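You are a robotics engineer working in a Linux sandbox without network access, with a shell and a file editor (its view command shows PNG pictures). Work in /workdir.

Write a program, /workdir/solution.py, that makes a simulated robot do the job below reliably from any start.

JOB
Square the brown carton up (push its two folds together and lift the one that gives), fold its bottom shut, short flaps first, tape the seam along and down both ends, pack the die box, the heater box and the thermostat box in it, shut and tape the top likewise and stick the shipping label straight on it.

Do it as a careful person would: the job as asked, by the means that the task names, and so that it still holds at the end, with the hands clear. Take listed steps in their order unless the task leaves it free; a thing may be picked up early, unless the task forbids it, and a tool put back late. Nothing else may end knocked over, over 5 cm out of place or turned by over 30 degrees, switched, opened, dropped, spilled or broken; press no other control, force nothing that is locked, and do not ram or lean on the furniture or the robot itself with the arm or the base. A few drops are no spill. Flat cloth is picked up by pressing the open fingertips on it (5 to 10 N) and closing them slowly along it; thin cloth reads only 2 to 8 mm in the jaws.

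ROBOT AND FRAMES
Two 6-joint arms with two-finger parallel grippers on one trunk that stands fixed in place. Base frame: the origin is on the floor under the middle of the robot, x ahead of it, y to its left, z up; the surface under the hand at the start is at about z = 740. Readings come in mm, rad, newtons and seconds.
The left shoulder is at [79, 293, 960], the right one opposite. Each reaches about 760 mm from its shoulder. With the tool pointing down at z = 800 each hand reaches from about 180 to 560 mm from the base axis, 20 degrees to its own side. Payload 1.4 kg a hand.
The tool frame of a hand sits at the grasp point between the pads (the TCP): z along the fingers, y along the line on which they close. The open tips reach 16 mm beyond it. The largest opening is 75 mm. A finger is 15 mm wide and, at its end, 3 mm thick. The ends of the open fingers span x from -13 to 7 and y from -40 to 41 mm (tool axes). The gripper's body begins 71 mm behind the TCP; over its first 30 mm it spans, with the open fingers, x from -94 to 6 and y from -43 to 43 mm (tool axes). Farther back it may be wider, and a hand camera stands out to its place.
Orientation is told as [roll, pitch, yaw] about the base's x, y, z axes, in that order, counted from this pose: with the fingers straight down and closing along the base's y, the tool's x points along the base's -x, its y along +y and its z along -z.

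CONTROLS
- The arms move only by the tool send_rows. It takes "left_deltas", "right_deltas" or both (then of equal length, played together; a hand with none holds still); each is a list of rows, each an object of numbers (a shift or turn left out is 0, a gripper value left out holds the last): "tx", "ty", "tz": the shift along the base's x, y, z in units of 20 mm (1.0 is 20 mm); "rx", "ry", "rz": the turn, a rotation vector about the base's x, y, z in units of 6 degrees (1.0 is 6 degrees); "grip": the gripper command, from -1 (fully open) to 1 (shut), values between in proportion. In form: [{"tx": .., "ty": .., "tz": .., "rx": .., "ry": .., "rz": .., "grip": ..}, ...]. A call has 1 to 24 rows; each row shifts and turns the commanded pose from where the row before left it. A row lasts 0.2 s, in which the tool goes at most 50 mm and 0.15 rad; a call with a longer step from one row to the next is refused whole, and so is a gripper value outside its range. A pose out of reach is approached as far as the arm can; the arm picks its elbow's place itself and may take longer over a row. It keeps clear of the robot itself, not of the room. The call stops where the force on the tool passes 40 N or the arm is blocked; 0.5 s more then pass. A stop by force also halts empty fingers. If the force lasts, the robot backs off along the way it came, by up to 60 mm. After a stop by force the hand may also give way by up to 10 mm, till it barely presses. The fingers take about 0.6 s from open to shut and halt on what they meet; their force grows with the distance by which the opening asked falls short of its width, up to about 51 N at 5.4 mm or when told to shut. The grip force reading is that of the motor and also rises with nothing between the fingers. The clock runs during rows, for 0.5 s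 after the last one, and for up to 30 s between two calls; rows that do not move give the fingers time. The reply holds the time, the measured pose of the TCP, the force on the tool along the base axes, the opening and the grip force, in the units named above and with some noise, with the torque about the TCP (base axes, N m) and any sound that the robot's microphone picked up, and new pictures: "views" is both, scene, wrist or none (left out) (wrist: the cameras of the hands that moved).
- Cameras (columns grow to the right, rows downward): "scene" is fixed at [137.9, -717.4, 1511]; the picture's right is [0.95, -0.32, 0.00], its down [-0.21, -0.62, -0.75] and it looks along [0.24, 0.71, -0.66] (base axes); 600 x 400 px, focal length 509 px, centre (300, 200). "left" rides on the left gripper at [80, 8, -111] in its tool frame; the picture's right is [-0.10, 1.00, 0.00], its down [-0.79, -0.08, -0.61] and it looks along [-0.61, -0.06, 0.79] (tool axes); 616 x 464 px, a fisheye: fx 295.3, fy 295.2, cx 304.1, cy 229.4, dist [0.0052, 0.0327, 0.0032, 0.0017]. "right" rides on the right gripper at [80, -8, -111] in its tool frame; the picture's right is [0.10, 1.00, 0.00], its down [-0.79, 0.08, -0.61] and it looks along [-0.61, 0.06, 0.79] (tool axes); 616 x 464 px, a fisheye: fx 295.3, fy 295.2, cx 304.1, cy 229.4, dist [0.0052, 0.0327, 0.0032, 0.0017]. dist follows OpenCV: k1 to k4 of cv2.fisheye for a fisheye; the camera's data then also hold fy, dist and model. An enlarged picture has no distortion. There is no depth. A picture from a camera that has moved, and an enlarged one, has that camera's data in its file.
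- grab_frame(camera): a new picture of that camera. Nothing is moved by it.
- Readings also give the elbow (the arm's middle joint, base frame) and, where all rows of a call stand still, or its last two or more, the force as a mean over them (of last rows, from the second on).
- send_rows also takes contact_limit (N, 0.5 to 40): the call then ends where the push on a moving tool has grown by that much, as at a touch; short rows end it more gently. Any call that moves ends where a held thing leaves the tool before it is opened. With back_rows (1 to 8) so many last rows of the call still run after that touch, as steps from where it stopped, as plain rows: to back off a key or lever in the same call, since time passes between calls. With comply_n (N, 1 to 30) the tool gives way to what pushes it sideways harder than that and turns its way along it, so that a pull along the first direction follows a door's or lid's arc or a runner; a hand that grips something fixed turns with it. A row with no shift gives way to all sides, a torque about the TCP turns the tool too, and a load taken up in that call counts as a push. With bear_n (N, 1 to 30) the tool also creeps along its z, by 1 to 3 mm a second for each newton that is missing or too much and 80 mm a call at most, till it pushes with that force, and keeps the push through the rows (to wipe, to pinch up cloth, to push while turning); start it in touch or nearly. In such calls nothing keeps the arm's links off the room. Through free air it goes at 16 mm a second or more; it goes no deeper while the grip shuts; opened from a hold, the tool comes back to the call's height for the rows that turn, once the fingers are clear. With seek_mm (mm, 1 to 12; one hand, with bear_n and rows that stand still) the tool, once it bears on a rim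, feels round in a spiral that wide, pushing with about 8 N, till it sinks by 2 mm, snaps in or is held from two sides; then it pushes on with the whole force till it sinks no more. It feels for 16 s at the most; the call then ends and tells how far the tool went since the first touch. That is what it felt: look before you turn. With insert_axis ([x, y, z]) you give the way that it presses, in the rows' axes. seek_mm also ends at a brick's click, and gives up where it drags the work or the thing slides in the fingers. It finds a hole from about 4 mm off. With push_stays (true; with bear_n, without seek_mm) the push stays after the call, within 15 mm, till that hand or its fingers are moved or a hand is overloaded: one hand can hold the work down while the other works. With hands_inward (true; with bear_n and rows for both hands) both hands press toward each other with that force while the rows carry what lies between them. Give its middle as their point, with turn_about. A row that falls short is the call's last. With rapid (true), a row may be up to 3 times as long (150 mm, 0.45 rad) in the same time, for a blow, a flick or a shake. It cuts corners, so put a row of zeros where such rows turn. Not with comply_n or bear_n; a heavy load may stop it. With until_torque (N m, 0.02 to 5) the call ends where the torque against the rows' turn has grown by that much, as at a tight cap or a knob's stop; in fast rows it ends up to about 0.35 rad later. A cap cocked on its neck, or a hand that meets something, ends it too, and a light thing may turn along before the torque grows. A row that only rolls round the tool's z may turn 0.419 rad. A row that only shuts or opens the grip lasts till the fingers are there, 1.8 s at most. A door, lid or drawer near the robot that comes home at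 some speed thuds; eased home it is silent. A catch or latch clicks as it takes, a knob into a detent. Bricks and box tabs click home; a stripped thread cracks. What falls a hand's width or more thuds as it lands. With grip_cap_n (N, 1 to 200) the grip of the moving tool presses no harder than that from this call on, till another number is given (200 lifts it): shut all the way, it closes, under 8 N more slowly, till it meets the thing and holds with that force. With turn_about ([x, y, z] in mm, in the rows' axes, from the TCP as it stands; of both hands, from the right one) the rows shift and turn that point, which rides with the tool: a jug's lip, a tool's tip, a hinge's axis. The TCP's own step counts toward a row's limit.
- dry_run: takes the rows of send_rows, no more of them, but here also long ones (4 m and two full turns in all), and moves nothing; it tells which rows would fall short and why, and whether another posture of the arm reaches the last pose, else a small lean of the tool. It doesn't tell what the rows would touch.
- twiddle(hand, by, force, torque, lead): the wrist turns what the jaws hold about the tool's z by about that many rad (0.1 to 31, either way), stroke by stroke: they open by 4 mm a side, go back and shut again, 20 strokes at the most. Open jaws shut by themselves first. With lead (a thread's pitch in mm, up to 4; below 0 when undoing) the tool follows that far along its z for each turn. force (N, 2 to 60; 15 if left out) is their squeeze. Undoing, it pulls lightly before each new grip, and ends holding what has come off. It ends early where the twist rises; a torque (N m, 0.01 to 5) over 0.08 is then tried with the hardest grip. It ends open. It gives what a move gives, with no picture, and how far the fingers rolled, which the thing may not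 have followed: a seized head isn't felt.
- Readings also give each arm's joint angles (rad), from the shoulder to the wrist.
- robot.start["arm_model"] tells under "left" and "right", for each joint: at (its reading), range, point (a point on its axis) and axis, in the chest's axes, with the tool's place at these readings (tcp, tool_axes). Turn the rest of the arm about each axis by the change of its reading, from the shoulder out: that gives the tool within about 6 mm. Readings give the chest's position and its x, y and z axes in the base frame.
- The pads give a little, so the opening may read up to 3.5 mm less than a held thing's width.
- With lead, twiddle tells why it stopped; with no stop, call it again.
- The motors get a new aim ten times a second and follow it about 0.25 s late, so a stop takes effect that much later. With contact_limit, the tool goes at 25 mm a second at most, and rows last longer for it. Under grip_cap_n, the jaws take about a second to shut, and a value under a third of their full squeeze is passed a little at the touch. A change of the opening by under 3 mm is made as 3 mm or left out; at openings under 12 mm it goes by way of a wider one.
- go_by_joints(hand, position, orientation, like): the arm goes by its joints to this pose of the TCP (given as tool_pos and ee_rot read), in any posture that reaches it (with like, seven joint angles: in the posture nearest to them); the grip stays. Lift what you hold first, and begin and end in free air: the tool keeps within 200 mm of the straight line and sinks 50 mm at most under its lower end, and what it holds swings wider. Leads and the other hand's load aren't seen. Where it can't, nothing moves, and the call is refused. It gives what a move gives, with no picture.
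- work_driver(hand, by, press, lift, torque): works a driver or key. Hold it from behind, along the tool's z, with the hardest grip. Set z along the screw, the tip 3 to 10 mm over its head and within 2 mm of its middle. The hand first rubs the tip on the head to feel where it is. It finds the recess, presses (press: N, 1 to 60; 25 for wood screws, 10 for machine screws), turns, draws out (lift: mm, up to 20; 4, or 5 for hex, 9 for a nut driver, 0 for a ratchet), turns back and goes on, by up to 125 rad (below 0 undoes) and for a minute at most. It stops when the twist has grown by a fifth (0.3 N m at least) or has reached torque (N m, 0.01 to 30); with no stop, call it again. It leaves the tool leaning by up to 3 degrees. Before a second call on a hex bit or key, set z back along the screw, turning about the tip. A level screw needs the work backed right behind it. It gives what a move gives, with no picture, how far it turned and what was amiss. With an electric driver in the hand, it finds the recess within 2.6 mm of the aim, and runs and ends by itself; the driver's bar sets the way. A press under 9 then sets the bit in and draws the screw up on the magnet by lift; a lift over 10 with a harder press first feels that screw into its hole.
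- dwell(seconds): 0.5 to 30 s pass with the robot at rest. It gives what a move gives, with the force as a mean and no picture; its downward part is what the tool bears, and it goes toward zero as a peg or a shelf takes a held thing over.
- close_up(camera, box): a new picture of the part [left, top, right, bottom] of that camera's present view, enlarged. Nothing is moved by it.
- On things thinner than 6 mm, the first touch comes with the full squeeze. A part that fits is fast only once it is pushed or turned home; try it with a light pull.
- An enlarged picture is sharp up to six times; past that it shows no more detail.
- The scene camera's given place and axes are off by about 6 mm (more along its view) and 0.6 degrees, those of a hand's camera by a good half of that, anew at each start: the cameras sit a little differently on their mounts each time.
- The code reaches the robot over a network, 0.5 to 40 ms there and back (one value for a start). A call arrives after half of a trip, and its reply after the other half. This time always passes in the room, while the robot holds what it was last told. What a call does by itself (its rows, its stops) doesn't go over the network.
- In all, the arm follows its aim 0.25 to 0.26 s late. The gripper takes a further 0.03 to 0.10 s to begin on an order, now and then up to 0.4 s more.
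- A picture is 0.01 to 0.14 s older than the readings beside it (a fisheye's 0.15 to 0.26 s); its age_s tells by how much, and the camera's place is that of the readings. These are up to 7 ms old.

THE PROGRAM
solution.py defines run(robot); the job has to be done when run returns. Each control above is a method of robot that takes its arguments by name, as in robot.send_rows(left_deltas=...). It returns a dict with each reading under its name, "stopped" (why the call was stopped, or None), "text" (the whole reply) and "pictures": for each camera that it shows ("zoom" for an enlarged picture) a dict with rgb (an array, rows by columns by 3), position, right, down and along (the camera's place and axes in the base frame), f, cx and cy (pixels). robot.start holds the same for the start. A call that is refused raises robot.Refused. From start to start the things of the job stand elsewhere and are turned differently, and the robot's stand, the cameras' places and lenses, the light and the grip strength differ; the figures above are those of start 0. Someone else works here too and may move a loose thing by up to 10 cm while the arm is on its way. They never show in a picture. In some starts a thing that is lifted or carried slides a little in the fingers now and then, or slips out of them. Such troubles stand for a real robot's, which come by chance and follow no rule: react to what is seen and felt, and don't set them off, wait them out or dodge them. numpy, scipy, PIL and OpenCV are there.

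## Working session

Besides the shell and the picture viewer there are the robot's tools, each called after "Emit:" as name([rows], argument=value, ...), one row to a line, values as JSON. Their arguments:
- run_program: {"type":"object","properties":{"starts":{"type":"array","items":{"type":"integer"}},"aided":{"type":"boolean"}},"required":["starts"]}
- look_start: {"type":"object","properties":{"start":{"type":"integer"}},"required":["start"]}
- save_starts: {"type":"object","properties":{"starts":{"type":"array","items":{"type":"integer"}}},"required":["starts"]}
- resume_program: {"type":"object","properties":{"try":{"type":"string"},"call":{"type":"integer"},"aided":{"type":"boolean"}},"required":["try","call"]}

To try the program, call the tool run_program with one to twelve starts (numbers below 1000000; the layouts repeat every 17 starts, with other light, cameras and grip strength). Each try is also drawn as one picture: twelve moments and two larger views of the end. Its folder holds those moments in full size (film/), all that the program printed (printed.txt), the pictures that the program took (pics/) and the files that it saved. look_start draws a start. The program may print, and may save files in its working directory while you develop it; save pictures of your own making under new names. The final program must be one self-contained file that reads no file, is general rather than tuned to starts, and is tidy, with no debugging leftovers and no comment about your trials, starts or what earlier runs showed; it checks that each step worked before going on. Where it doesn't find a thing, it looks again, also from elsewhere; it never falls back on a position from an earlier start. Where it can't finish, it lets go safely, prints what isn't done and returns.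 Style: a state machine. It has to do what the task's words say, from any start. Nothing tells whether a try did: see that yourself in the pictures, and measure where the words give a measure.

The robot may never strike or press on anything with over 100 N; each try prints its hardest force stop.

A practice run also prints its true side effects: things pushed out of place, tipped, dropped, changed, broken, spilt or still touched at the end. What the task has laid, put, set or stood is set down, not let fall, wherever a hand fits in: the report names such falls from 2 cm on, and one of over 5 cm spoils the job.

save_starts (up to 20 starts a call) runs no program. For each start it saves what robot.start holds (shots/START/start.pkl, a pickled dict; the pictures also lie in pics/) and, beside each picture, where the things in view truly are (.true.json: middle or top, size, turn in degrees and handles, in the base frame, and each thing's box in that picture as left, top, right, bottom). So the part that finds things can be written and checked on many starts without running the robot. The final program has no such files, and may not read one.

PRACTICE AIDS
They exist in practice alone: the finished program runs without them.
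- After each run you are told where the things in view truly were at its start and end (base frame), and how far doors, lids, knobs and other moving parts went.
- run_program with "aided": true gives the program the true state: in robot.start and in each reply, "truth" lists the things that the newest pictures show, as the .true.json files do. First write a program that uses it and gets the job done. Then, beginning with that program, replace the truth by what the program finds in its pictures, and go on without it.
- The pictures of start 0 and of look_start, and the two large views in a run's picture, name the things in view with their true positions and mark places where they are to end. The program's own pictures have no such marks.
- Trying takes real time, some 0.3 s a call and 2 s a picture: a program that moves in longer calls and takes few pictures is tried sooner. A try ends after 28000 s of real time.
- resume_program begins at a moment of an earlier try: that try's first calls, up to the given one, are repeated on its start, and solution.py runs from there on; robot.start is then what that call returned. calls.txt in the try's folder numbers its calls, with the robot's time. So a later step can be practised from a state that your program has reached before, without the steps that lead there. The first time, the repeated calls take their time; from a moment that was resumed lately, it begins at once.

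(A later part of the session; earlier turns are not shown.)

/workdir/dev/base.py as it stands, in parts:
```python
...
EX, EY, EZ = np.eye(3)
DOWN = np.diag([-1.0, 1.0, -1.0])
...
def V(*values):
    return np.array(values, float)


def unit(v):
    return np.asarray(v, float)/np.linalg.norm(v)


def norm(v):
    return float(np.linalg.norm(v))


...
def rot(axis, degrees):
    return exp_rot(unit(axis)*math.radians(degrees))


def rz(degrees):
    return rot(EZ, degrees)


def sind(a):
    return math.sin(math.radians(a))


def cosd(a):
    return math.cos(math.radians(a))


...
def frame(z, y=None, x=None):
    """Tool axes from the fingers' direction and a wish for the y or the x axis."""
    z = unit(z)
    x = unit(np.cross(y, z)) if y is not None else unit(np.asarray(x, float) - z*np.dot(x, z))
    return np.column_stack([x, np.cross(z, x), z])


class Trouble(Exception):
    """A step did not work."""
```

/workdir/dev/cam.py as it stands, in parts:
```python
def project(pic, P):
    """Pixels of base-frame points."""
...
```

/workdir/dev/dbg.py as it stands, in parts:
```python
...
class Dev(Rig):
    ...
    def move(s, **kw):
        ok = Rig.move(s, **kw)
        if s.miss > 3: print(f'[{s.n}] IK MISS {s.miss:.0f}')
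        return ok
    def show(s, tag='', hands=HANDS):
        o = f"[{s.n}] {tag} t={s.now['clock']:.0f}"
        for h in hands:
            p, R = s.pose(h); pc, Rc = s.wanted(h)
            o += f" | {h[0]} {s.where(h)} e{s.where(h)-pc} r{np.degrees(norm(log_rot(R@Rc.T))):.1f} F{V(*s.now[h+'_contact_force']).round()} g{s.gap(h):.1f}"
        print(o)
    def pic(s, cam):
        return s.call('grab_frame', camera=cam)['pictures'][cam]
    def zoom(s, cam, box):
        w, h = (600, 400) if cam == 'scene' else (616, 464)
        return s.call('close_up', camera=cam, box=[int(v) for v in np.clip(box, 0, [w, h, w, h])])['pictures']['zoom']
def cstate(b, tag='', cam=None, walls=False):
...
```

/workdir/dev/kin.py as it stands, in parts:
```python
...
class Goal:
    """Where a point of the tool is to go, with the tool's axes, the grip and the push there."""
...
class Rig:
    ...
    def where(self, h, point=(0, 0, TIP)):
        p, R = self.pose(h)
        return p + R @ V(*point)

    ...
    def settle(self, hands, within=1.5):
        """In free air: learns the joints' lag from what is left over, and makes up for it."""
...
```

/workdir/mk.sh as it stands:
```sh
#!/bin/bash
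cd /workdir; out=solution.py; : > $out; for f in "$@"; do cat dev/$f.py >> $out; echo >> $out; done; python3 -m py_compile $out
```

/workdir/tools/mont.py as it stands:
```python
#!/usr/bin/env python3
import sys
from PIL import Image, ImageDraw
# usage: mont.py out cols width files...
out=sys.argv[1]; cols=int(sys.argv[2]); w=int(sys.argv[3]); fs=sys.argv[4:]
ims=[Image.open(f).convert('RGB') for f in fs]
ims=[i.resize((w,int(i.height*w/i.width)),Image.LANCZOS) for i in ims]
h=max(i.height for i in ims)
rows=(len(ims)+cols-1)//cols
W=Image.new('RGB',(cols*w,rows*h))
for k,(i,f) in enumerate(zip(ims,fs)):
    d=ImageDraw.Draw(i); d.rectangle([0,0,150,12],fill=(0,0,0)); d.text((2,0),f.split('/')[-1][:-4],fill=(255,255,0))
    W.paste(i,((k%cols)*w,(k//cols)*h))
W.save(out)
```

Emit:
run_program(starts=[8], aided=true)

```text
start 8: the program ran to its end; ended at 69 s after 77 calls; force stops 0; side effects: sc label is still touched; picture: runs/018_start8/film.png
truly, at the start (base frame, mm): brown carton middle [412.0, -149.0, 742.0], turned -93.0 degrees; die box middle [450.0, 51.0, 760.0], turned 145.0 degrees; brown carton inside top [367.0, -146.0, 813.0], turned -93.0 degrees; heater box middle [411.0, 180.0, 758.0], turned 82.0 degrees; thermostat box middle [645.0, 18.0, 759.0], turned 116.0 degrees; shipping label middle [587.0, 185.0, 815.0], turned -90.0 degrees; brown carton left bottom flap middle [331.0, -114.0, 748.0], turned to 0.0 degrees (shut 90.0, open 0.0); brown carton front bottom flap middle [326.0, -144.0, 742.0], turned to 0.0 degrees (shut 90.0, open 0.0); brown carton left wall middle [413.0, -119.0, 748.0], turned to 2.0 degrees (shut 90.0, open 0.0); brown carton back bottom flap middle [318.0, -284.0, 751.0], turned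 to 0.0 degrees (shut 90.0, open 0.0); brown carton left top flap middle [496.0, -124.0, 748.0], turned to 0.0 degrees (shut 90.0, open 0.0); brown carton back wall middle [404.0, -289.0, 751.0], turned to 178.0 degrees (shut 90.0, open 0.0); brown carton front top flap middle [498.0, -154.0, 742.0], turned to 0.0 degrees (shut 90.0, open 0.0); brown carton back top flap middle [490.0, -293.0, 751.0], turned to 0.0 degrees (shut 90.0, open 0.0); label feeder middle [613.0, 185.0, 777.0], turned -90.0 degrees
truly, at the end (base frame, mm): brown carton middle [452.0, 72.0, 742.0], turned -114.0 degrees; die box middle [503.0, 190.0, 760.0], turned 153.0 degrees; brown carton inside top [411.0, 90.0, 814.0], turned -114.0 degrees; heater box middle [415.0, 267.0, 758.0], turned 111.0 degrees; thermostat box middle [645.0, 18.0, 759.0], turned 116.0 degrees; shipping label middle [588.0, 188.0, 815.0], turned -91.0 degrees; brown carton right wall middle [382.0, -83.0, 744.0], turned to 2.0 degrees (shut 90.0, open 0.0); brown carton right bottom flap middle [307.0, -49.0, 744.0], turned to 0.0 degrees (shut 90.0, open 0.0); brown carton left wall middle [464.0, 99.0, 748.0], turned to 2.0 degrees (shut 90.0, open 0.0); brown carton back wall middle [394.0, -56.0, 751.0], turned to 178.0 degrees (shut 90.0, open 0.0); brown carton left bottom flap middle [389.0, 133.0, 748.0], turned to 0.1 degrees (shut 90.0, open 0.0); label feeder middle [614.0, 187.0, 777.0], turned -91.0 degrees; brown carton back bottom flap middle [315.0, -20.0, 750.0], turned to 0.2 degrees (shut 90.0, open 0.0); brown carton left top flap middle [539.0, 65.0, 748.0], turned to 0.4 degrees (shut 90.0, open 0.0); brown carton back top flap middle [473.0, -91.0, 750.0], turned to 0.2 degrees (shut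 90.0, open 0.0); brown carton front bottom flap middle [373.0, 107.0, 742.0], turned to 0.1 degrees (shut 90.0, open 0.0)
truly, parts that move: brown carton left bottom flap turns from 90 (shut) to 0 (open) degrees: 0 at the start, 0 to 0.1 on the way, 0.1 at the end; brown carton front bottom flap turns from 90 (shut) to 0 (open) degrees: 0 at the start, 0 to 0.1 on the way, 0.1 at the end; brown carton left wall turns from 90 (shut) to 0 (open) degrees: 2 at the start, 2 to 2.1 on the way, 2 at the end; brown carton back bottom flap turns from 90 (shut) to 0 (open) degrees: 0 at the start, 0 to 0.2 on the way, 0.2 at the end; brown carton left top flap turns from 90 (shut) to 0 (open) degrees: 0 at the start, 0 to 0.5 on the way, 0.4 at the end; brown carton back wall turns from 90 (shut) to 0 (open) degrees: 178 at the start, 177.9 to 178 on the way, 178 at the end; brown carton front top flap turns from 90 (shut) to 0 (open) degrees: 0 at the start, 0 to 0.1 on the way, -0 at the end; brown carton back top flap turns from 90 (shut) to 0 (open) degrees: 0 at the start, 0 to 0.2 on the way, 0.2 at the end
6.0 tilt0 kw=178 lw=2
--- attempt 30 0 25 7 18
[46] down t=44 | l [468.4 157.4 772.1] e[ 1.3 -4.8 34.1] r2.2 F[-4.  2. 22.] g0.0 | r [ 360.5 -193.4  741.9] e[-5.1 -1.9  3.9] r0.9 F[-1. -2.  9.] g0.0
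[49] near t=47 | l [468.8 159.6 777.5] e[ 1.8 -2.7  5.4] r1.6 F[-1. -2.  2.] g0.0 | r [ 367.5 -185.9  749.5] e[ 0.2 -0.2  0.6] r0.1 F[-2. -1.  1.] g0.0
[50] touch t=48 | l [468.7 160.  777.4] e[ 1.7 -2.3  5.3] r1.5 F[ 0. -2.  3.] g0.0 | r [ 372.8 -172.7  748.6] e[-1.5 -2.5 -0.2] r0.6 F[-2. -1.  1.] g0.0
[51] push t=50 | l [441.8  98.4 796.8] e[-25.2 -63.8  24.7] r11.0 F[ 2. -1. -1.] g0.0 | r [ 370.2 -159.9  751.9] e[-4.1 10.2  3.1] r2.5 F[ -9. -12.   1.] g0.0
[52]  C[456.0, 58.0, 742.0] yaw-108.0 tilt0 kw=178 lw=2
[53] lift6 t=51 | l [440.8  96.4 798.2] e[-26.3 -65.9  26.1] r11.6 F[ 3. -1. -1.] g0.0 | r [ 350.2 -145.6  758.1] e[-20.   14.3   0.2] r5.0 F[ -4. -12.  -2.] g0.0
[54]  C[452.0, 66.0, 743.0] yaw-113.0 tilt1 kw=178 lw=2
[55] lift14 t=52 | l [440.7  96.4 798.2] e[-26.4 -65.9  26.1] r11.6 F[ 2. -1. -1.] g0.0 | r [ 348.5 -144.2  766.6] e[-21.7  15.7   0.6] r5.5 F[ -7. -12.  -2.] g0.0
[56]  C[451.0, 67.0, 745.0] yaw-113.0 tilt2 kw=178 lw=2
[59] after C[454.0, 62.0, 742.0] yaw-111.0 tilt0 kw=178 lw=2
--- attempt 30 0 25 9 18
[64] down t=58 | l [475.2 170.8 775.1] e[ 0.5 -1.  37.1] r1.2 F[-3.  5. 24.] g0.0 | r [ 334.3 -173.3  742.4] e[-8.6 -1.6  4.4] r1.5 F[-2. -4. 12.] g0.0
[67] near t=61 | l [475.3 173.7 780.2] e[0.6 1.8 5.1] r2.1 F[-1.  1.  4.] g0.0 | r [ 345.1 -166.3  751.6] e[ 0.1 -0.2  0.2] r0.3 F[-0. -1.  1.] g0.0
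[68] touch t=62 | l [475.4 173.9 780.2] e[0.7 2.  5.1] r2.3 F[1. 1. 5.] g0.0 | r [ 352.1 -152.5  749.3] e[-0.2 -6.  -2.2] r1.3 F[-4. -4.  3.] g0.0
[69] push t=64 | l [436.2 100.2 796.2] e[-38.5 -71.7  21.1] r11.7 F[ 2. -0. -0.] g0.0 | r [ 346.6 -140.1  750.9] e[-5.8  6.4 -0.5] r1.0 F[-12. -16.   5.] g0.0
[70]  C[454.0, 68.0, 743.0] yaw-113.0 tilt1 kw=178 lw=2
[71] STOPPED stopped in row 2 (right hand): the arm was blocked; the commanded pose is now the measured one
[71] lift6 t=65 | l [435.3  98.9 797.1] e[-39.4 -72.9  22. ] r12.1 F[0. 0. 0.] g0.0 | r [ 331.7 -133.3  751.8] e[ 0.  0. -0.] r0.0 F[-1.  0. -1.] g0.0
[72]  C[451.0, 73.0, 742.0] yaw-115.0 tilt0 kw=178 lw=2
[73] lift14 t=67 | l [435.4  98.9 797.1] e[-39.3 -72.9  22. ] r12.1 F[0. 1. 0.] g0.0 | r [ 327.8 -124.6  769.3] e[-18.7  15.5   4.3] r5.2 F[-10. -12.  -2.] g0.0
[74]  C[450.0, 76.0, 746.0] yaw-117.0 tilt2 kw=178 lw=2
[77] after C[452.0, 72.0, 742.0] yaw-114.0 tilt0 kw=178 lw=2
```

```bash
cd /workdir; head -32 runs/018_start8/printed.txt
```

```text
--- attempt 30 0 5 3 18
[8] down t=10 | l [395.7 -37.6 742.7] e[-2.   0.5  4.7] r0.6 F[-2.  0.  6.] g0.0 | r [ 372.4 -404.3  738.8] e[-6.2  1.3  0.8] r0.9 F[-0.  0.  8.] g0.0
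[12] near t=12 | l [395.9 -37.6 744.7] e[-1.9  0.5  2. ] r0.5 F[ 3. -3.  0.] g0.0 | r [ 379.5 -399.1  741.8] e[0.7 0.5 0. ] r0.3 F[-0. -1. -1.] g0.0
[13] touch t=14 | l [395.9 -37.4 744.8] e[-1.9  0.7  2.1] r0.5 F[ 3. -3.  0.] g0.0 | r [ 381.1 -380.2  742.4] e[ 3.2 -0.1  0.6] r0.4 F[ 3. -2. -2.] g0.0
[14] push t=15 | l [ 385.9 -100.5  774.6] e[-11.8 -62.4  31.8] r13.1 F[ 1. -0. -2.] g0.0 | r [ 373.9 -301.8  752.5] e[-4.  78.4 10.8] r15.7 F[ 2. -2. -1.] g0.0
[15]  C[422.0, -65.0, 742.0] yaw-99.0 tilt0 kw=178 lw=2
[16] lift6 t=19 | l [ 386.9 -103.5  777.4] e[-10.8 -65.4  34.7] r13.9 F[ 0.  1. -1.] g0.0 | r [ 370.4 -216.5  775.8] e[-3.5 85.2 17.2] r18.9 F[ 2. -1. -2.] g0.0
[17]  C[424.0, -60.0, 742.0] yaw-100.0 tilt0 kw=178 lw=2
[18] lift14 t=20 | l [ 387.  -103.6  777.6] e[-10.7 -65.5  34.9] r13.9 F[-0.  0. -1.] g0.0 | r [ 373.8 -215.4  784.1] e[-0.1 86.4 17.5] r19.0 F[-1.  0. -1.] g0.0
[19]  C[424.0, -60.0, 742.0] yaw-100.0 tilt0 kw=178 lw=2
[22] after C[423.0, -58.0, 742.0] yaw-101.0 tilt0 kw=178 lw=2
--- attempt 30 0 25 5 18
[27] down t=27 | l [423.1  49.  764.3] e[-1.2 -4.8 26.3] r2.7 F[-1.  2. 14.] g0.0 | r [ 355.2 -310.1  740.8] e[ 1.1 -2.6  2.8] r0.5 F[ 0. -1. 10.] g0.0
[31] near t=30 | l [425.8  52.1 768.8] e[ 1.5 -1.7  4.5] r0.5 F[-0. -2.  1.] g0.0 | r [ 355.5 -301.2  744.9] e[ 0.2  0.3 -0.9] r0.2 F[ 2. -1.  0.] g0.0
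[32] touch t=32 | l [425.8  52.1 768.9] e[ 1.5 -1.7  4.5] r0.4 F[ 0. -3.  0.] g0.0 | r [ 361.4 -283.9  745.1] e[ 1.   0.6 -0.7] r0.2 F[ 2. -1. -2.] g0.0
[33] push t=33 | l [403.3  -2.3 789.6] e[-21.  -56.1  25.3] r10.6 F[ 0.  0. -0.] g0.0 | r [ 364.4 -228.2  768.6] e[ 4.1 56.4 22.8] r13.3 F[ 3. -3. -1.] g0.0
[34]  C[439.0, 0.0, 747.0] yaw-104.0 tilt3 kw=178 lw=2
[35] lift6 t=36 | l [403.5  -4.6 791.7] e[-20.8 -58.4  27.4] r11.3 F[ 0.  1. -2.] g0.0 | r [ 366.3 -168.   804. ] e[ 1.9 60.2 29.4] r15.0 F[ 1. -3. -2.] g0.0
[36]  C[454.0, 52.0, 757.0] yaw-107.0 tilt9 kw=178 lw=2
[37] lift14 t=37 | l [403.6  -4.7 791.8] e[-20.7 -58.5  27.5] r11.3 F[-1.  0. -1.] g0.0 | r [ 372.4 -167.6  813.5] e[ 8.  60.6 30.8] r15.2 F[-1. -1. -2.] g0.0
[38]  C[457.0, 52.0, 760.0] yaw-106.0 tilt10 kw=178 lw=2
[41] after C[456.0, 51.0, 742.0] yaw-106.0 tilt0 kw=178 lw=2
--- attempt 30 0 25 7 18
[46] down t=44 | l [468.4 157.4 772.1] e[ 1.3 -4.8 34.1] r2.2 F[-4.  2. 22.] g0.0 | r [ 360.5 -193.4  741.9] e[-5.1 -1.9  3.9] r0.9 F[-1. -2.  9.] g0.0
[49] near t=47 | l [468.8 159.6 777.5] e[ 1.8 -2.7  5.4] r1.6 F[-1. -2.  2.] g0.0 | r [ 367.5 -185.9  749.5] e[ 0.2 -0.2  0.6] r0.1 F[-2. -1.  1.] g0.0
[50] touch t=48 | l [468.7 160.  777.4] e[ 1.7 -2.3  5.3] r1.5 F[ 0. -2.  3.] g0.0 | r [ 372.8 -172.7  748.6] e[-1.5 -2.5 -0.2] r0.6 F[-2. -1.  1.] g0.0
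[51] push t=50 | l [441.8  98.4 796.8] e[-25.2 -63.8  24.7] r11.0 F[ 2. -1. -1.] g0.0 | r [ 370.2 -159.9  751.9] e[-4.1 10.2  3.1] r2.5 F[ -9. -12.   1.] g0.0
[52]  C[456.0, 58.0, 742.0] yaw-108.0 tilt0 kw=178 lw=2
[53] lift6 t=51 | l [440.8  96.4 798.2] e[-26.3 -65.9  26.1] r11.6 F[ 3. -1. -1.] g0.0 | r [ 350.2 -145.6  758.1] e[-20.   14.3   0.2] r5.0 F[ -4. -12.  -2.] g0.0
[54]  C[452.0, 66.0, 743.0] yaw-113.0 tilt1 kw=178 lw=2
[55] lift14 t=52 | l [440.7  96.4 798.2] e[-26.4 -65.9  26.1] r11.6 F[ 2. -1. -1.] g0.0 | r [ 348.5 -144.2  766.6] e[-21.7  15.7   0.6] r5.5 F[ -7. -12.  -2.] g0.0
[56]  C[451.0, 67.0, 745.0] yaw-113.0 tilt2 kw=178 lw=2
```

```bash
cd /workdir; cat > dev/e11.py <<'E'
def attempt(b, tl, tr, hr, F, off=-20):
    c = b.T['brown carton']; C = V(*c['centre']); C[2]=740; u = rz(c['yaw'])@EX; v = rz(c['yaw'])@EY; C=C+off*v
    print('--- attempt',tl,tr,hr,F)
    R0 = rz(c['yaw']+90)@DOWN
    RL = rot(v,-tl)@R0; RR = rot(v,tr)@R0
    L = C - 100*u; Rr = C + 240*u
    b.move(left=Goal(L-12*u+25*EZ,RL,1), right=Goal(Rr+18*u+25*EZ,RR,1),settle=2)
    b.move(left=Goal(L-12*u-4*EZ), right=Goal(Rr+18*u-4*EZ),speed=60); b.show('down')
    zl=b.where('left')[2]-740; zr=b.where('right')[2]-740
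    dn=-9*EZ
    b.move(left=Goal(push=dn), right=Goal(Rr+12*u+(zr+hr)*EZ),speed=40); b.settle(['right'],0.7); b.show('near')
    L=b.where('left'); Rr=L+346*u; Rr[2]=740+zr+hr
    b.move(right=Goal(Rr-14*u),speed=25); b.show('touch'); cstate(b,cam='scene',walls=True)
    uv=project(robot_pic[0],L); b.zoom('scene',[uv[0]-50,uv[1]-33,uv[0]+50,uv[1]+33])
    P0=b.where('right'); print('span',(P0-b.where('left'))@u)
    if (P0-b.where('left'))@u<335: return
    b.move(left=[Goal(push=(F-5)*u*k/4+dn) for k in (1,2,3,4)], right=[Goal(P0,push=-F*u*k/4) for k in (1.5,2,3,4)],speed=50); b.show('push'); cstate(b,cam='scene',walls=True)
    if (b.where('right')-b.where('left'))@u<325: return
    for dz in (6,14):
        b.move(right=Goal(P0+dz*EZ,push=-F*u+0.5*EZ),speed=25); b.show(f'lift{dz}'); cstate(b,cam='scene',walls=True)
    b.move(right=Goal(P0+3*EZ,push=-2*u),left=Goal(push=dn),speed=40)
    b.move(right=Goal(P0+25*u+15*EZ),left=Goal(L+15*EZ-4*u),speed=60); cstate(b,'after',cam='scene',walls=True)
    return True
robot_pic=[]
def run(robot):
    b = Dev(robot)
    b.move(left=Goal(V(330,250,950)),right=Goal(V(330,-350,950)))
    robot_pic.append(b.pic('scene'))
    c = b.T['brown carton']; C = V(*c['centre']); u = rz(c['yaw'])@EX
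    b.move(left=Goal(C-110*u+90*EZ),right=Goal(C+250*u+90*EZ))
    for p in ((28,5,3,16),(28,25,7,16)):
        if not attempt(b,*p): break
E
./mk.sh base kin cam dbg e11
```

```text
(no output)
```

Emit:
run_program(starts=[8], aided=true)

```text
start 8: the program ran to its end; ended at 27 s after 33 calls; force stops 0; side effects: sc carton right is still touched; sc dies is still touched; picture: runs/019_start8/film.png
truly, at the start (base frame, mm): brown carton middle [412.0, -149.0, 742.0], turned -93.0 degrees; die box middle [450.0, 51.0, 760.0], turned 145.0 degrees; brown carton inside top [367.0, -146.0, 813.0], turned -93.0 degrees; heater box middle [411.0, 180.0, 758.0], turned 82.0 degrees; thermostat box middle [645.0, 18.0, 759.0], turned 116.0 degrees; shipping label middle [587.0, 185.0, 815.0], turned -90.0 degrees; brown carton left bottom flap middle [331.0, -114.0, 748.0], turned to 0.0 degrees (shut 90.0, open 0.0); brown carton front bottom flap middle [326.0, -144.0, 742.0], turned to 0.0 degrees (shut 90.0, open 0.0); brown carton left wall middle [413.0, -119.0, 748.0], turned to 2.0 degrees (shut 90.0, open 0.0); brown carton back bottom flap middle [318.0, -284.0, 751.0], turned to 0.0 degrees (shut 90.0, open 0.0); brown carton left top flap middle [496.0, -124.0, 748.0], turned to 0.0 degrees (shut 90.0, open 0.0); brown carton back wall middle [404.0, -289.0, 751.0], turned to 178.0 degrees (shut 90.0, open 0.0); brown carton front top flap middle [498.0, -154.0, 742.0], turned to 0.0 degrees (shut 90.0, open 0.0); brown carton back top flap middle [490.0, -293.0, 751.0], turned to 0.0 degrees (shut 90.0, open 0.0); label feeder middle [613.0, 185.0, 777.0], turned -90.0 degrees
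truly, at the end (base frame, mm): brown carton middle [415.0, -110.0, 742.0], turned -93.0 degrees; die box middle [450.0, 50.0, 760.0], turned 145.0 degrees; brown carton inside top [371.0, -108.0, 813.0], turned -93.0 degrees; heater box middle [411.0, 180.0, 758.0], turned 82.0 degrees; thermostat box middle [645.0, 18.0, 759.0], turned 116.0 degrees; shipping label middle [587.0, 185.0, 815.0], turned -90.0 degrees; brown carton left wall middle [417.0, -80.0, 748.0], turned to 2.0 degrees (shut 90.0, open 0.0); brown carton right wall middle [407.0, -280.0, 744.0], turned to 2.0 degrees (shut 90.0, open 0.0); brown carton left bottom flap middle [334.0, -76.0, 748.0], turned to 0.0 degrees (shut 90.0, open 0.0); brown carton right bottom flap middle [325.0, -276.0, 744.0], turned to -0.0 degrees (shut 90.0, open 0.0); brown carton back wall middle [409.0, -250.0, 751.0], turned to 178.0 degrees (shut 90.0, open 0.0); brown carton front bottom flap middle [329.0, -106.0, 742.0], turned to 0.1 degrees (shut 90.0, open 0.0); brown carton back bottom flap middle [323.0, -246.0, 751.0], turned to 0.0 degrees (shut 90.0, open 0.0); brown carton left top flap middle [499.0, -84.0, 748.0], turned to 0.0 degrees (shut 90.0, open 0.0); brown carton front top flap middle [501.0, -114.0, 742.0], turned to 0.0 degrees (shut 90.0, open 0.0); brown carton back top flap middle [495.0, -254.0, 751.0], turned to 0.0 degrees (shut 90.0, open 0.0)
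truly, parts that move: brown carton left bottom flap turns from 90 (shut) to 0 (open) degrees: 0 at the start, 0 to 0 on the way, 0 at the end; brown carton front bottom flap turns from 90 (shut) to 0 (open) degrees: 0 at the start, 0 to 0.1 on the way, 0.1 at the end; brown carton left wall turns from 90 (shut) to 0 (open) degrees: 2 at the start, 2 to 2 on the way, 2 at the end; brown carton back bottom flap turns from 90 (shut) to 0 (open) degrees: 0 at the start, 0 to 0 on the way, 0 at the end; brown carton left top flap turns from 90 (shut) to 0 (open) degrees: 0 at the start, 0 to 0 on the way, 0 at the end; brown carton back wall turns from 90 (shut) to 0 (open) degrees: 178 at the start, 178 to 178 on the way, 178 at the end; brown carton front top flap turns from 90 (shut) to 0 (open) degrees: 0 at the start, 0 to 0 on the way, 0 at the end; brown carton back top flap turns from 90 (shut) to 0 (open) degrees: 0 at the start, 0 to 0 on the way, 0 at the end
--- attempt 28 5 3 16
[8] down t=9 | l [399.3 -38.2 742.1] e[ 1.4 -2.   6.1] r0.9 F[-2.  0.  5.] g0.0 | r [ 375.2 -403.7  738.9] e[-3.3  1.9  2.9] r0.7 F[ 0. -0.  4.] g0.0
[12] near t=12 | l [399.1 -36.  738.6] e[1.2 0.1 2.6] r1.2 F[-4.  1. 16.] g0.0 | r [ 380.4 -399.6  742.9] e[ 1.6 -0.   1. ] r0.4 F[-2.  0.  2.] g0.0
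[13] touch t=14 | l [399.1 -35.7 738.4] e[1.2 0.4 2.4] r1.4 F[-5.  2. 15.] g0.0 | r [ 382.1 -371.7  741.4] e[ 0.4 -4.2 -0.5] r0.3 F[ 2. -2. -1.] g0.0
[14]  C[413.0, -131.0, 742.0] yaw-93.0 tilt0 kw=178 lw=2
span 336.34216782280276
[16] push t=16 | l [397.5 -39.8 740. ] e[-0.4 -3.7  4. ] r2.3 F[-5. 12. 15.] g0.0 | r [ 384.8 -365.9  742.8] e[2.7 5.7 1.4] r1.3 F[ -2. -13.   1.] g0.0
[17]  C[412.0, -129.0, 743.0] yaw-92.0 tilt0 kw=178 lw=2
[18] lift6 t=17 | l [397.5 -39.5 739.9] e[-0.4 -3.4  3.9] r2.6 F[-5. 11. 14.] g0.0 | r [ 384.3 -365.3  749.1] e[2.2 6.4 1.7] r1.5 F[ -0. -15.  -2.] g0.0
[19]  C[412.0, -129.0, 744.0] yaw-92.0 tilt1 kw=178 lw=2
[20] lift14 t=18 | l [397.5 -39.4 739.9] e[-0.4 -3.3  3.9] r2.6 F[-5. 11. 15.] g0.0 | r [ 384.2 -364.9  758.4] e[2.1 6.8 3. ] r1.6 F[ -0. -14.  -0.] g0.0
[21]  C[412.0, -129.0, 747.0] yaw-92.0 tilt3 kw=178 lw=2
[24] after C[412.0, -129.0, 742.0] yaw-92.0 tilt0 kw=178 lw=2
--- attempt 28 25 7 16
[29] down t=24 | l [394.6 -19.8 747.8] e[-1.3 -3.4 11.8] r1.7 F[-1.  1.  5.] g0.0 | r [ 384.5 -386.4  741. ] e[ 1.5 -0.2  5. ] r0.6 F[ 1. -3.  7.] g0.0
[30] near t=25 | l [394.  -18.8 745.3] e[-1.9 -2.5  9.3] r1.5 F[-5.  3. 16.] g0.0 | r [ 382.6 -379.9  748. ] e[-0.6  0.2  0. ] r0.6 F[ 3. -1. -2.] g0.0
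[31] touch t=27 | l [394.  -18.8 745.3] e[-1.9 -2.5  9.3] r1.5 F[-5.  1. 16.] g0.0 | r [ 383.4 -351.   747.9] e[ 1.  -0.3 -0.1] r0.2 F[ 2. -2. -1.] g0.0
[32]  C[415.0, -110.0, 742.0] yaw-93.0 tilt0 kw=178 lw=2
span 332.2878751260623
```

```bash
cd /workdir; cat runs/011_start2/printed.txt | cut -c1-200 | head -30; echo; cat runs/012_start2/printed.txt | cut -c1-200| head -14; sed -n '/^def run/,$p' runs/011_start2/solution.py
```

```text
trial 4 9
[6] down t=5 | l [444.8  97.  744.3] e[-0.8  0.1  6.3] r0.3 F[1. 2. 8.] g0.0 | r [ 386.8 -262.6  740.2] e[-8.1  1.   2.2] r1.2 F[ 0. -2.  8.] g0.0
[10] near t=8 | l [444.3  92.1 747.4] e[-0.7 -0.8 -0.9] r0.3 F[ 2. -0. -1.] g0.0 | r [ 392.7 -259.6  748.3] e[-2.8  0.  -0.9] r0.3 F[-2.  0. -1.] g0.0
[11] touch t=9 | l [449.8  81.8 751.9] e[ 5.8 -3.2  3.6] r1.2 F[-0.  2. -0.] g0.0 | r [ 395.3 -248.9  748.5] e[-1.3  2.7 -0.7] r0.4 F[ 0. -3. -2.] g0.0
[12] push t=10 | l [451.6  78.9 752.6] e[ 7.7 -6.1  4.4] r1.6 F[ 3.  7. -2.] g0.0 | r [ 396.1 -247.7  749.2] e[-0.5  3.9 -0. ] r0.6 F[-1. -8. -2.] g0.0
[13]  C[435.0, -13.0, 744.0] yaw-98.0 tilt1 kw=178 lw=2 rw=2
[14] push t=11 | l [452.1  75.8 753.6] e[ 8.2 -9.2  5.3] r2.0 F[ 4. 15. -0.] g0.0 | r [ 396.3 -245.7  749.7] e[-0.3  5.9  0.5] r1.0 F[ -4. -15.  -1.] g0.0
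[15]  C[436.0, -13.0, 743.0] yaw-98.0 tilt1 kw=178 lw=2 rw=2
[18] lift t=12 | l [453.4  75.4 753.6] e[ 9.5 -9.6  5.3] r2.3 F[ 5. 13. -2.] g0.0 | r [ 393.8 -244.3  767.3] e[-2.8  7.4  3.1] r1.4 F[ -4. -13.  -1.] g0.0
[19]  C[436.0, -14.0, 743.0] yaw-99.0 tilt1 kw=170 lw=10 rw=10

[6] down t=5 | l [445.9  97.6 744.3] e[0.3 0.7 6.3] r0.4 F[1. 2. 9.] g0.0 | r [ 389.5 -263.8  740.2] e[-5.4 -0.3  2.2] r1.0 F[ 0. -1.  8.] g0.0
[10] near t=8 | l [444.1  92.4 747.2] e[-0.9 -0.6 -1.1] r0.3 F[ 2. -2. -2.] g0.0 | r [ 395.6 -260.3  748.5] e[ 0.1 -0.7 -0.7] r0.2 F[ 2. -1. -1.] g0.0
[11] touch t=9 | l [441.2  83.  747.2] e[-2.7 -2.1 -1.1] r0.5 F[-1.  2. -2.] g0.0 | r [ 395.8 -249.4  748.8] e[-0.8  2.3 -0.4] r0.3 F[ 2. -2. -1.] g0.0
[12] push t=10 | l [441.6  77.5 749.4] e[-2.4 -7.5  1.1] r0.7 F[ 1. 14. -0.] g0.0 | r [ 396.  -245.9  749.8] e[-0.6  5.7  0.6] r0.8 F[ -1. -14.  -2.] g0.0
[13] a8 t=11 | l [442.   77.2 749.8] e[-1.9 -7.8  1.5] r0.8 F[ 2. 14.  0.] g0.0 | r [ 394.  -244.4  763.1] e[-2.8  5.9 -0.6] r0.9 F[ -2. -13.  -1.] g0.0
[14]  C[433.0, -13.0, 742.0] yaw-99.0 tilt0 kw=172 lw=8 rw=8
[15] a15 t=12 | l [442.8  79.6 749.2] e[-1.1 -5.5  1. ] r0.5 F[-0.  8. -1.] g0.0 | r [ 395.2 -244.9  780.2] e[-2.1  2.  -0.2] r0.4 F[-1. -8. -1.] g0.0
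[16]  C[434.0, -14.0, 746.0] yaw-99.0 tilt2 kw=171 lw=9 rw=9
[17] a25 t=13 | l [443.5  81.4 748.6] e[-0.4 -3.6  0.3] r0.2 F[ 1.  4. -1.] g0.0 | r [ 397.3 -242.8  801.7] e[-1.1 -4.1 -1.7] r0.9 F[-0. -5. -1.] g0.0
[18]  C[435.0, -13.0, 753.0] yaw-99.0 tilt6 kw=172 lw=8 rw=8
[19] a40 t=14 | l [445.3  84.8 747. ] e[ 1.4 -0.2 -1.2] r1.1 F[ 1.  5. -1.] g0.0 | r [ 397.6 -232.8  830.4] e[ -3.5 -13.5  -3.8] r2.6 F[-1. -6. -1.] g0.0
[20]  C[436.0, -8.0, 761.0] yaw-99.0 tilt11 kw=172 lw=8 rw=8
[21] a55 t=16 | l [445.7  86.4 746.8] e[ 1.8  1.3 -1.5] r1.3 F[-0.  5.  1.] g0.0 | r [ 399.1 -224.3  851.7] e[ -5.8 -31.7  -7.2] r6.7 F[ -2. -10.   1.] g0.0
[22]  C[437.0, -6.0, 768.0] yaw-99.0 tilt15 kw=172 lw=8 rw=8
def run(robot):
    b = Dev(robot)
    for hl,hr in ((4,9),(2.5,7),(5.5,11),(4,6),(1,9)):
        b.pic('scene')
        c = b.T['brown carton']; C = V(*c['centre']); C[2]=740; u = rz(c['yaw'])@EX; v = rz(c['yaw'])@EY
        R0 = rz(c['yaw']+90)@DOWN
        RL = rot(v,-28)@R0; RR = rot(v,25)@R0
        L = C - 100*u; Rr = C + 240*u
        print('trial',hl,hr)
        b.move(left=Goal(L-12*u+30*EZ,RL,1), right=Goal(Rr+12*u+30*EZ,RR,1),settle=3)
        b.move(left=Goal(L-12*u-2*EZ), right=Goal(Rr+12*u-2*EZ),speed=80); b.show('down')
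        zl=b.where('left')[2]-740; zr=b.where('right')[2]-740
        b.move(left=Goal(L-8*u+(zl+hl)*EZ), right=Goal(Rr+8*u+(zr+hr)*EZ),speed=40,settle=0.7); b.show('near')
        b.move(left=Goal(L+(zl+hl)*EZ,push=2*u), right=Goal(Rr+(zr+hr)*EZ,push=-2*u),speed=40); b.show('touch')
        for F in (8,16):
            b.move(left=[Goal(push=F*u*k/4) for k in (3,4)], right=[Goal(push=(-F*u+0.4*EZ)*k/4) for k in (3,4)],speed=50); b.show('push')
            cstate(b,cam='scene',walls=True)
            if b.T['left wall']['now']>5: return
        b.zoom('left',[265,150,335,220]); b.zoom('right',[265,150,335,220])
        b.move(right=Goal(Rr+(zr+hr+15)*EZ,push=-F*u),speed=40); b.show('lift'); cstate(b,cam='scene',walls=True)
        if b.T['left wall']['now']>5: return
        b.move(left=[Goal(),Goal(L-12*u+5*EZ),Goal(L-12*u+30*EZ)], right=[Goal(),Goal(Rr+12*u+15*EZ),Goal(Rr+12*u+30*EZ)],speed=80)
```

```bash
cd /workdir; python3 tools/mont.py /tmp/m.png 2 700 runs/019_start8/pics/*zoom.png
```

```text
(no output)
```

View /tmp/m.png

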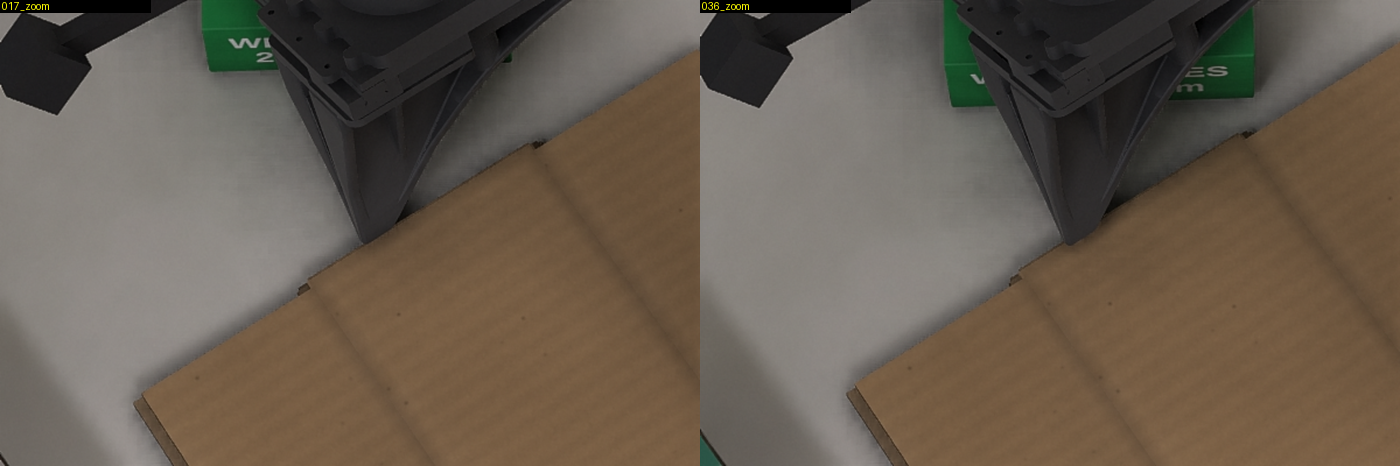

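```bash
cd /workdir
cat > dev/e10.py <<'E'
def carton(b):
    c = b.T['brown carton']; C = V(*c['centre']); C[2]=740
    return C, rz(c['yaw'])@EX, rz(c['yaw'])@EY, c['yaw']
def drag(b, C1, yaw1):
    C,u,v,yaw=carton(b)
    def pts(s,z):
        c=C+s*(C1-C); uu=rz(yaw+s*(yaw1-yaw))@EX
        return c-70*uu+(8+z)*EZ, c+130*uu+(11+z)*EZ
    l,r=pts(0,40); R0=rz(yaw+90)@DOWN
    b.move(left=Goal(l,R0,1),right=Goal(r,R0,1),settle=3)
    l,r=pts(0,-2); b.move(left=Goal(l),right=Goal(r),speed=60)
    ways=[pts(s,-2) for s in (0,0.33,0.67,1)]
    b.move(left=[Goal(w[0],push=-4*EZ) for w in ways],right=[Goal(w[1],push=-4*EZ) for w in ways],speed=50); b.show('dragged')
    l,r=pts(1,50); b.move(left=Goal(l),right=Goal(r),speed=100); cstate(b,f'want {C1} {yaw1}',cam='scene',walls=True)
def square(b, top=100, h=6, F=16):
    C,u,v,yaw=carton(b)
    R0 = rz(yaw+90)@DOWN
    RL = rot(v,-28)@R0; RR = rot(v,25)@R0
    L = C - 100*u; Rr = C + 240*u
    b.move(left=Goal(L-12*u+25*EZ,RL,1), right=Goal(Rr+18*u+25*EZ,RR,1),settle=2)
    b.move(left=Goal(L-12*u-4*EZ), right=Goal(Rr+18*u-4*EZ),speed=60); b.show('down')
    zr=b.where('right')[2]+0.32*b.now['right_contact_force'][2]
    dn=-7*EZ; Rr[2]=zr+h
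    b.move(left=Goal(push=dn), right=Goal(Rr+12*u),speed=40); b.settle(['right'],0.7); b.show('near')
    L=b.where('left'); Rr=L+346*u; Rr[2]=zr+h
    b.move(right=Goal(Rr-18*u),speed=25); b.show('touch')
    P0=b.where('right'); print('span',(P0-b.where('left'))@u)
    b.move(left=[Goal(push=(F-4)*u*k/4+dn) for k in (1,2,3,4)], right=[Goal(P0,push=-F*u*k/4) for k in (1.5,2,3,4)],speed=50); b.show('push')
    H = P0-140*(cosd(2)*u+sind(2)*EZ)
    for a,F in ((8,16),(15,16),(25,12),(40,4),(55,2),(70,2),(85,2),(top,2)):
        P = H+140*(cosd(a)*u+sind(a)*EZ); d=unit(P-L)
        b.move(left=Goal(R=rot(v,-max(28,a-60))@R0,push=max(0,F-4)*d+dn), right=Goal(P,rot(v,25+min(a,40)*0.3)@R0,push=-F*d),speed=60)
        if a in (8,15,25,55,85,top): b.show(f'a{a} chord {norm(b.where("right")-b.where("left")):.1f}'); cstate(b,cam='scene',walls=True)
        if a==25 and b.T['left wall']['now']<10: raise Trouble('flat')
    return C,u,v,H,L
def chuck(a,x0,be=-30):
    return frame(cosd(be)*a-sind(be)*x0,x=cosd(be)*x0+sind(be)*a)
HEEL=(-7,0,16)
def run(robot):
    b = Dev(robot)
    b.move(left=Goal(V(330,250,950)),right=Goal(V(330,-350,950)))
    b.pic('scene')
    drag(b,V(430,-165,740),-85)
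    C,u,v,H,L=square(b,108)
    for a in (95,80,65,50):
        b.move(right=Goal(H+140*(cosd(a)*u+sind(a)*EZ)),speed=60); cstate(b,f'back{a}',cam='scene',walls=True)
    b.move(left=Goal(L-40*u+90*EZ), right=Goal(H+170*u+110*EZ),speed=80); cstate(b,'free',cam='scene')
    C,u,v,yaw=carton(b)
    M=C+74*EZ
    RL=chuck(u,sind(45)*v-cosd(45)*EZ); RR=rot(v,40)@rot(u,15)@rz(yaw+90)@DOWN
    b.move(left=Goal(M-125*u+10*EZ,RL,-1,point=HEEL), right=Goal(M+190*u,RR))
    b.move(left=Goal(M-104*u,point=HEEL), right=Goal(M+150*u),settle=2); cstate(b,cam='scene',walls=True)
    b.move(left=Goal(M-104*u,point=HEEL), right=Goal(M+94*u),speed=50); b.show('touch'); cstate(b,cam='scene',walls=True)
    F=7
    b.move(left=[Goal(push=F*k*u,point=HEEL) for k in (0.5,1)], right=[Goal(M+102*u,push=-F*k*u) for k in (0.5,1)],speed=50); b.show('squeeze'); cstate(b,cam='scene',walls=True)
    def go(M,psi,**kw):
        b.move(left=Goal(M-104*u,chuck(u,sind(psi)*v-cosd(psi)*EZ),push=F*u,point=HEEL), right=Goal(M+102*u,push=-F*u),**kw); b.show(f'psi{psi}'); cstate(b,cam='scene',walls=True)
    go(M+45*EZ,45,speed=60); go(M+85*EZ,15,speed=60,turn=30); go(M+85*EZ,-45,turn=30); go(M+45*EZ,-45,speed=40)
    M=M+45*EZ
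    b.move(left=Goal(M-104*u,point=HEEL), right=Goal(M+104*u),speed=50)
    b.move(left=Goal(M-150*u,point=HEEL), right=Goal(M+150*u),speed=80); cstate(b,'free',cam='scene')
E
./mk.sh base kin cam dbg e10
```

```text
(no output)
```

Emit:
run_program(starts=[8], aided=true)

```text
start 8: the program crashed; ended at 26 s after 27 calls; force stops 0; side effects: sc carton left is still touched; picture: runs/020_start8/film.png
truly, at the start (base frame, mm): brown carton middle [412.0, -149.0, 742.0], turned -93.0 degrees; die box middle [450.0, 51.0, 760.0], turned 145.0 degrees; brown carton inside top [367.0, -146.0, 813.0], turned -93.0 degrees; heater box middle [411.0, 180.0, 758.0], turned 82.0 degrees; thermostat box middle [645.0, 18.0, 759.0], turned 116.0 degrees; shipping label middle [587.0, 185.0, 815.0], turned -90.0 degrees; brown carton left bottom flap middle [331.0, -114.0, 748.0], turned to 0.0 degrees (shut 90.0, open 0.0); brown carton front bottom flap middle [326.0, -144.0, 742.0], turned to 0.0 degrees (shut 90.0, open 0.0); brown carton left wall middle [413.0, -119.0, 748.0], turned to 2.0 degrees (shut 90.0, open 0.0); brown carton back bottom flap middle [318.0, -284.0, 751.0], turned to 0.0 degrees (shut 90.0, open 0.0); brown carton left top flap middle [496.0, -124.0, 748.0], turned to 0.0 degrees (shut 90.0, open 0.0); brown carton back wall middle [404.0, -289.0, 751.0], turned to 178.0 degrees (shut 90.0, open 0.0); brown carton front top flap middle [498.0, -154.0, 742.0], turned to 0.0 degrees (shut 90.0, open 0.0); brown carton back top flap middle [490.0, -293.0, 751.0], turned to 0.0 degrees (shut 90.0, open 0.0); label feeder middle [613.0, 185.0, 777.0], turned -90.0 degrees
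truly, at the end (base frame, mm): brown carton middle [414.0, -142.0, 742.0], turned -92.0 degrees; die box middle [450.0, 50.0, 760.0], turned 146.0 degrees; brown carton inside top [369.0, -141.0, 813.0], turned -92.0 degrees; heater box middle [411.0, 180.0, 758.0], turned 82.0 degrees; thermostat box middle [645.0, 18.0, 759.0], turned 116.0 degrees; shipping label middle [587.0, 185.0, 815.0], turned -90.0 degrees; brown carton left wall middle [414.0, -112.0, 748.0], turned to 2.0 degrees (shut 90.0, open 0.0); brown carton back wall middle [410.0, -282.0, 751.0], turned to 178.0 degrees (shut 90.0, open 0.0); brown carton right wall middle [409.0, -312.0, 744.0], turned to 2.0 degrees (shut 90.0, open 0.0); brown carton left top flap middle [497.0, -114.0, 748.0], turned to 0.0 degrees (shut 90.0, open 0.0); brown carton left bottom flap middle [332.0, -110.0, 748.0], turned to 0.0 degrees (shut 90.0, open 0.0); brown carton right bottom flap middle [327.0, -310.0, 744.0], turned to 0.0 degrees (shut 90.0, open 0.0); brown carton front top flap middle [500.0, -145.0, 742.0], turned to 0.0 degrees (shut 90.0, open 0.0); brown carton back bottom flap middle [324.0, -280.0, 751.0], turned to 0.0 degrees (shut 90.0, open 0.0); brown carton back top flap middle [496.0, -284.0, 751.0], turned to 0.0 degrees (shut 90.0, open 0.0); brown carton front bottom flap middle [327.0, -140.0, 742.0], turned to 0.0 degrees (shut 90.0, open 0.0)
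truly, parts that move: brown carton left bottom flap turns from 90 (shut) to 0 (open) degrees: 0 at the start, 0 to 0 on the way, 0 at the end; brown carton front bottom flap turns from 90 (shut) to 0 (open) degrees: 0 at the start, 0 to 0 on the way, 0 at the end; brown carton left wall turns from 90 (shut) to 0 (open) degrees: 2 at the start, 2 to 2 on the way, 2 at the end; brown carton back bottom flap turns from 90 (shut) to 0 (open) degrees: 0 at the start, 0 to 0 on the way, 0 at the end; brown carton left top flap turns from 90 (shut) to 0 (open) degrees: 0 at the start, 0 to 0 on the way, 0 at the end; brown carton back wall turns from 90 (shut) to 0 (open) degrees: 178 at the start, 178 to 178 on the way, 178 at the end; brown carton front top flap turns from 90 (shut) to 0 (open) degrees: 0 at the start, 0 to 0 on the way, 0 at the end; brown carton back top flap turns from 90 (shut) to 0 (open) degrees: 0 at the start, 0 to 0 on the way, 0 at the end
[6] IK MISS 14
[7] IK MISS 3
[8] IK MISS 10
[8] dragged t=10 | l [410.8 -77.8 742.2] e[-5.3  9.9 -2.9] r2.8 F[ 4. -2.  2.] g0.0 | r [ 412.8 -285.7  750.8] e[-28.5   8.8   1.8] r5.9 F[-6.  2.  6.] g0.0
[9] IK MISS 12
[10] want [ 430. -165.  740.] -85 C[416.0, -152.0, 742.0] yaw-91.0 tilt0 kw=178 lw=2
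[15] down t=16 | l [417.1 -41.1 746.2] e[-0.8 -1.1 10.2] r0.2 F[-2.  2.  5.] g0.0 | r [ 410.1 -408.   740.8] e[-1.4  1.9  4.8] r0.4 F[-1. -2.  8.] g0.0
[19] near t=19 | l [417.3 -40.3 743.7] e[-0.7 -0.3  7.7] r0.1 F[-2.  3. 15.] g0.0 | r [ 413.1 -402.9  750.3] e[1.5 1.  1. ] r0.3 F[-1.  1.  1.] g0.0
[20] touch t=21 | l [417.3 -40.3 743.7] e[-0.7 -0.3  7.7] r0.1 F[-2.  1. 15.] g0.0 | r [ 412.1 -369.4  749.3] e[ 0.6 -1.2 -0. ] r0.3 F[ 2. -2. -2.] g0.0
span 329.16983724416235
[21] push t=23 | l [418.1 -79.6 746.3] e[  0.1 -39.6  10.3] r7.5 F[-1.  2.  4.] g0.0 | r [ 408.1 -299.   778.4] e[-4.  70.4 29.1] r15.5 F[ 0. -0.  0.] g0.0
[22] a8 chord 219.4 t=24 | l [417.7 -80.7 746.3] e[ -0.2 -40.7  10.3] r7.9 F[-1.  2.  4.] g0.0 | r [ 400.7 -294.6  792.2] e[-11.4  73.6  28.3] r16.1 F[-1.  1. -1.] g0.0
[23]  C[414.0, -142.0, 742.0] yaw-92.0 tilt0 kw=178 lw=2
[24] a15 chord 219.1 t=25 | l [417.8 -81.  746.6] e[ -0.1 -41.   10.6] r8.0 F[-1.  2.  2.] g0.0 | r [ 400.  -291.7  803.9] e[-12.2  73.   23.3] r16.1 F[ 0.  0. -1.] g0.0
[25]  C[414.0, -142.0, 742.0] yaw-92.0 tilt0 kw=178 lw=2
[26] a25 chord 236.8 t=26 | l [419.7 -78.2 745.8] e[  1.7 -38.1   9.8] r7.7 F[-3.  2.  5.] g0.0 | r [ 406.7 -302.1  821.6] e[-5.7 54.3 18.1] r12.1 F[ 0.  1. -2.] g0.0
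[27]  C[414.0, -142.0, 742.0] yaw-92.0 tilt0 kw=178 lw=2
Traceback (most recent call last):
  File "solution.py", line 396, in run
    C,u,v,H,L=square(b,108)
              ~~~~~~^^^^^^^
  File "solution.py", line 386, in square
    if a==25 and b.T['left wall']['now']<10: raise Trouble('flat')
                                             ^^^^^^^^^^^^^^^^^^^^^
<run_path>.Trouble: flat
```

```bash
cd /workdir; head -22 runs/020_start8/printed.txt
```

```text
[6] IK MISS 14
[7] IK MISS 3
[8] IK MISS 10
[8] dragged t=10 | l [410.8 -77.8 742.2] e[-5.3  9.9 -2.9] r2.8 F[ 4. -2.  2.] g0.0 | r [ 412.8 -285.7  750.8] e[-28.5   8.8   1.8] r5.9 F[-6.  2.  6.] g0.0
[9] IK MISS 12
[10] want [ 430. -165.  740.] -85 C[416.0, -152.0, 742.0] yaw-91.0 tilt0 kw=178 lw=2
[15] down t=16 | l [417.1 -41.1 746.2] e[-0.8 -1.1 10.2] r0.2 F[-2.  2.  5.] g0.0 | r [ 410.1 -408.   740.8] e[-1.4  1.9  4.8] r0.4 F[-1. -2.  8.] g0.0
[19] near t=19 | l [417.3 -40.3 743.7] e[-0.7 -0.3  7.7] r0.1 F[-2.  3. 15.] g0.0 | r [ 413.1 -402.9  750.3] e[1.5 1.  1. ] r0.3 F[-1.  1.  1.] g0.0
[20] touch t=21 | l [417.3 -40.3 743.7] e[-0.7 -0.3  7.7] r0.1 F[-2.  1. 15.] g0.0 | r [ 412.1 -369.4  749.3] e[ 0.6 -1.2 -0. ] r0.3 F[ 2. -2. -2.] g0.0
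span 329.16983724416235
[21] push t=23 | l [418.1 -79.6 746.3] e[  0.1 -39.6  10.3] r7.5 F[-1.  2.  4.] g0.0 | r [ 408.1 -299.   778.4] e[-4.  70.4 29.1] r15.5 F[ 0. -0.  0.] g0.0
[22] a8 chord 219.4 t=24 | l [417.7 -80.7 746.3] e[ -0.2 -40.7  10.3] r7.9 F[-1.  2.  4.] g0.0 | r [ 400.7 -294.6  792.2] e[-11.4  73.6  28.3] r16.1 F[-1.  1. -1.] g0.0
[23]  C[414.0, -142.0, 742.0] yaw-92.0 tilt0 kw=178 lw=2
[24] a15 chord 219.1 t=25 | l [417.8 -81.  746.6] e[ -0.1 -41.   10.6] r8.0 F[-1.  2.  2.] g0.0 | r [ 400.  -291.7  803.9] e[-12.2  73.   23.3] r16.1 F[ 0.  0. -1.] g0.0
[25]  C[414.0, -142.0, 742.0] yaw-92.0 tilt0 kw=178 lw=2
[26] a25 chord 236.8 t=26 | l [419.7 -78.2 745.8] e[  1.7 -38.1   9.8] r7.7 F[-3.  2.  5.] g0.0 | r [ 406.7 -302.1  821.6] e[-5.7 54.3 18.1] r12.1 F[ 0.  1. -2.] g0.0
[27]  C[414.0, -142.0, 742.0] yaw-92.0 tilt0 kw=178 lw=2
Traceback (most recent call last):
```

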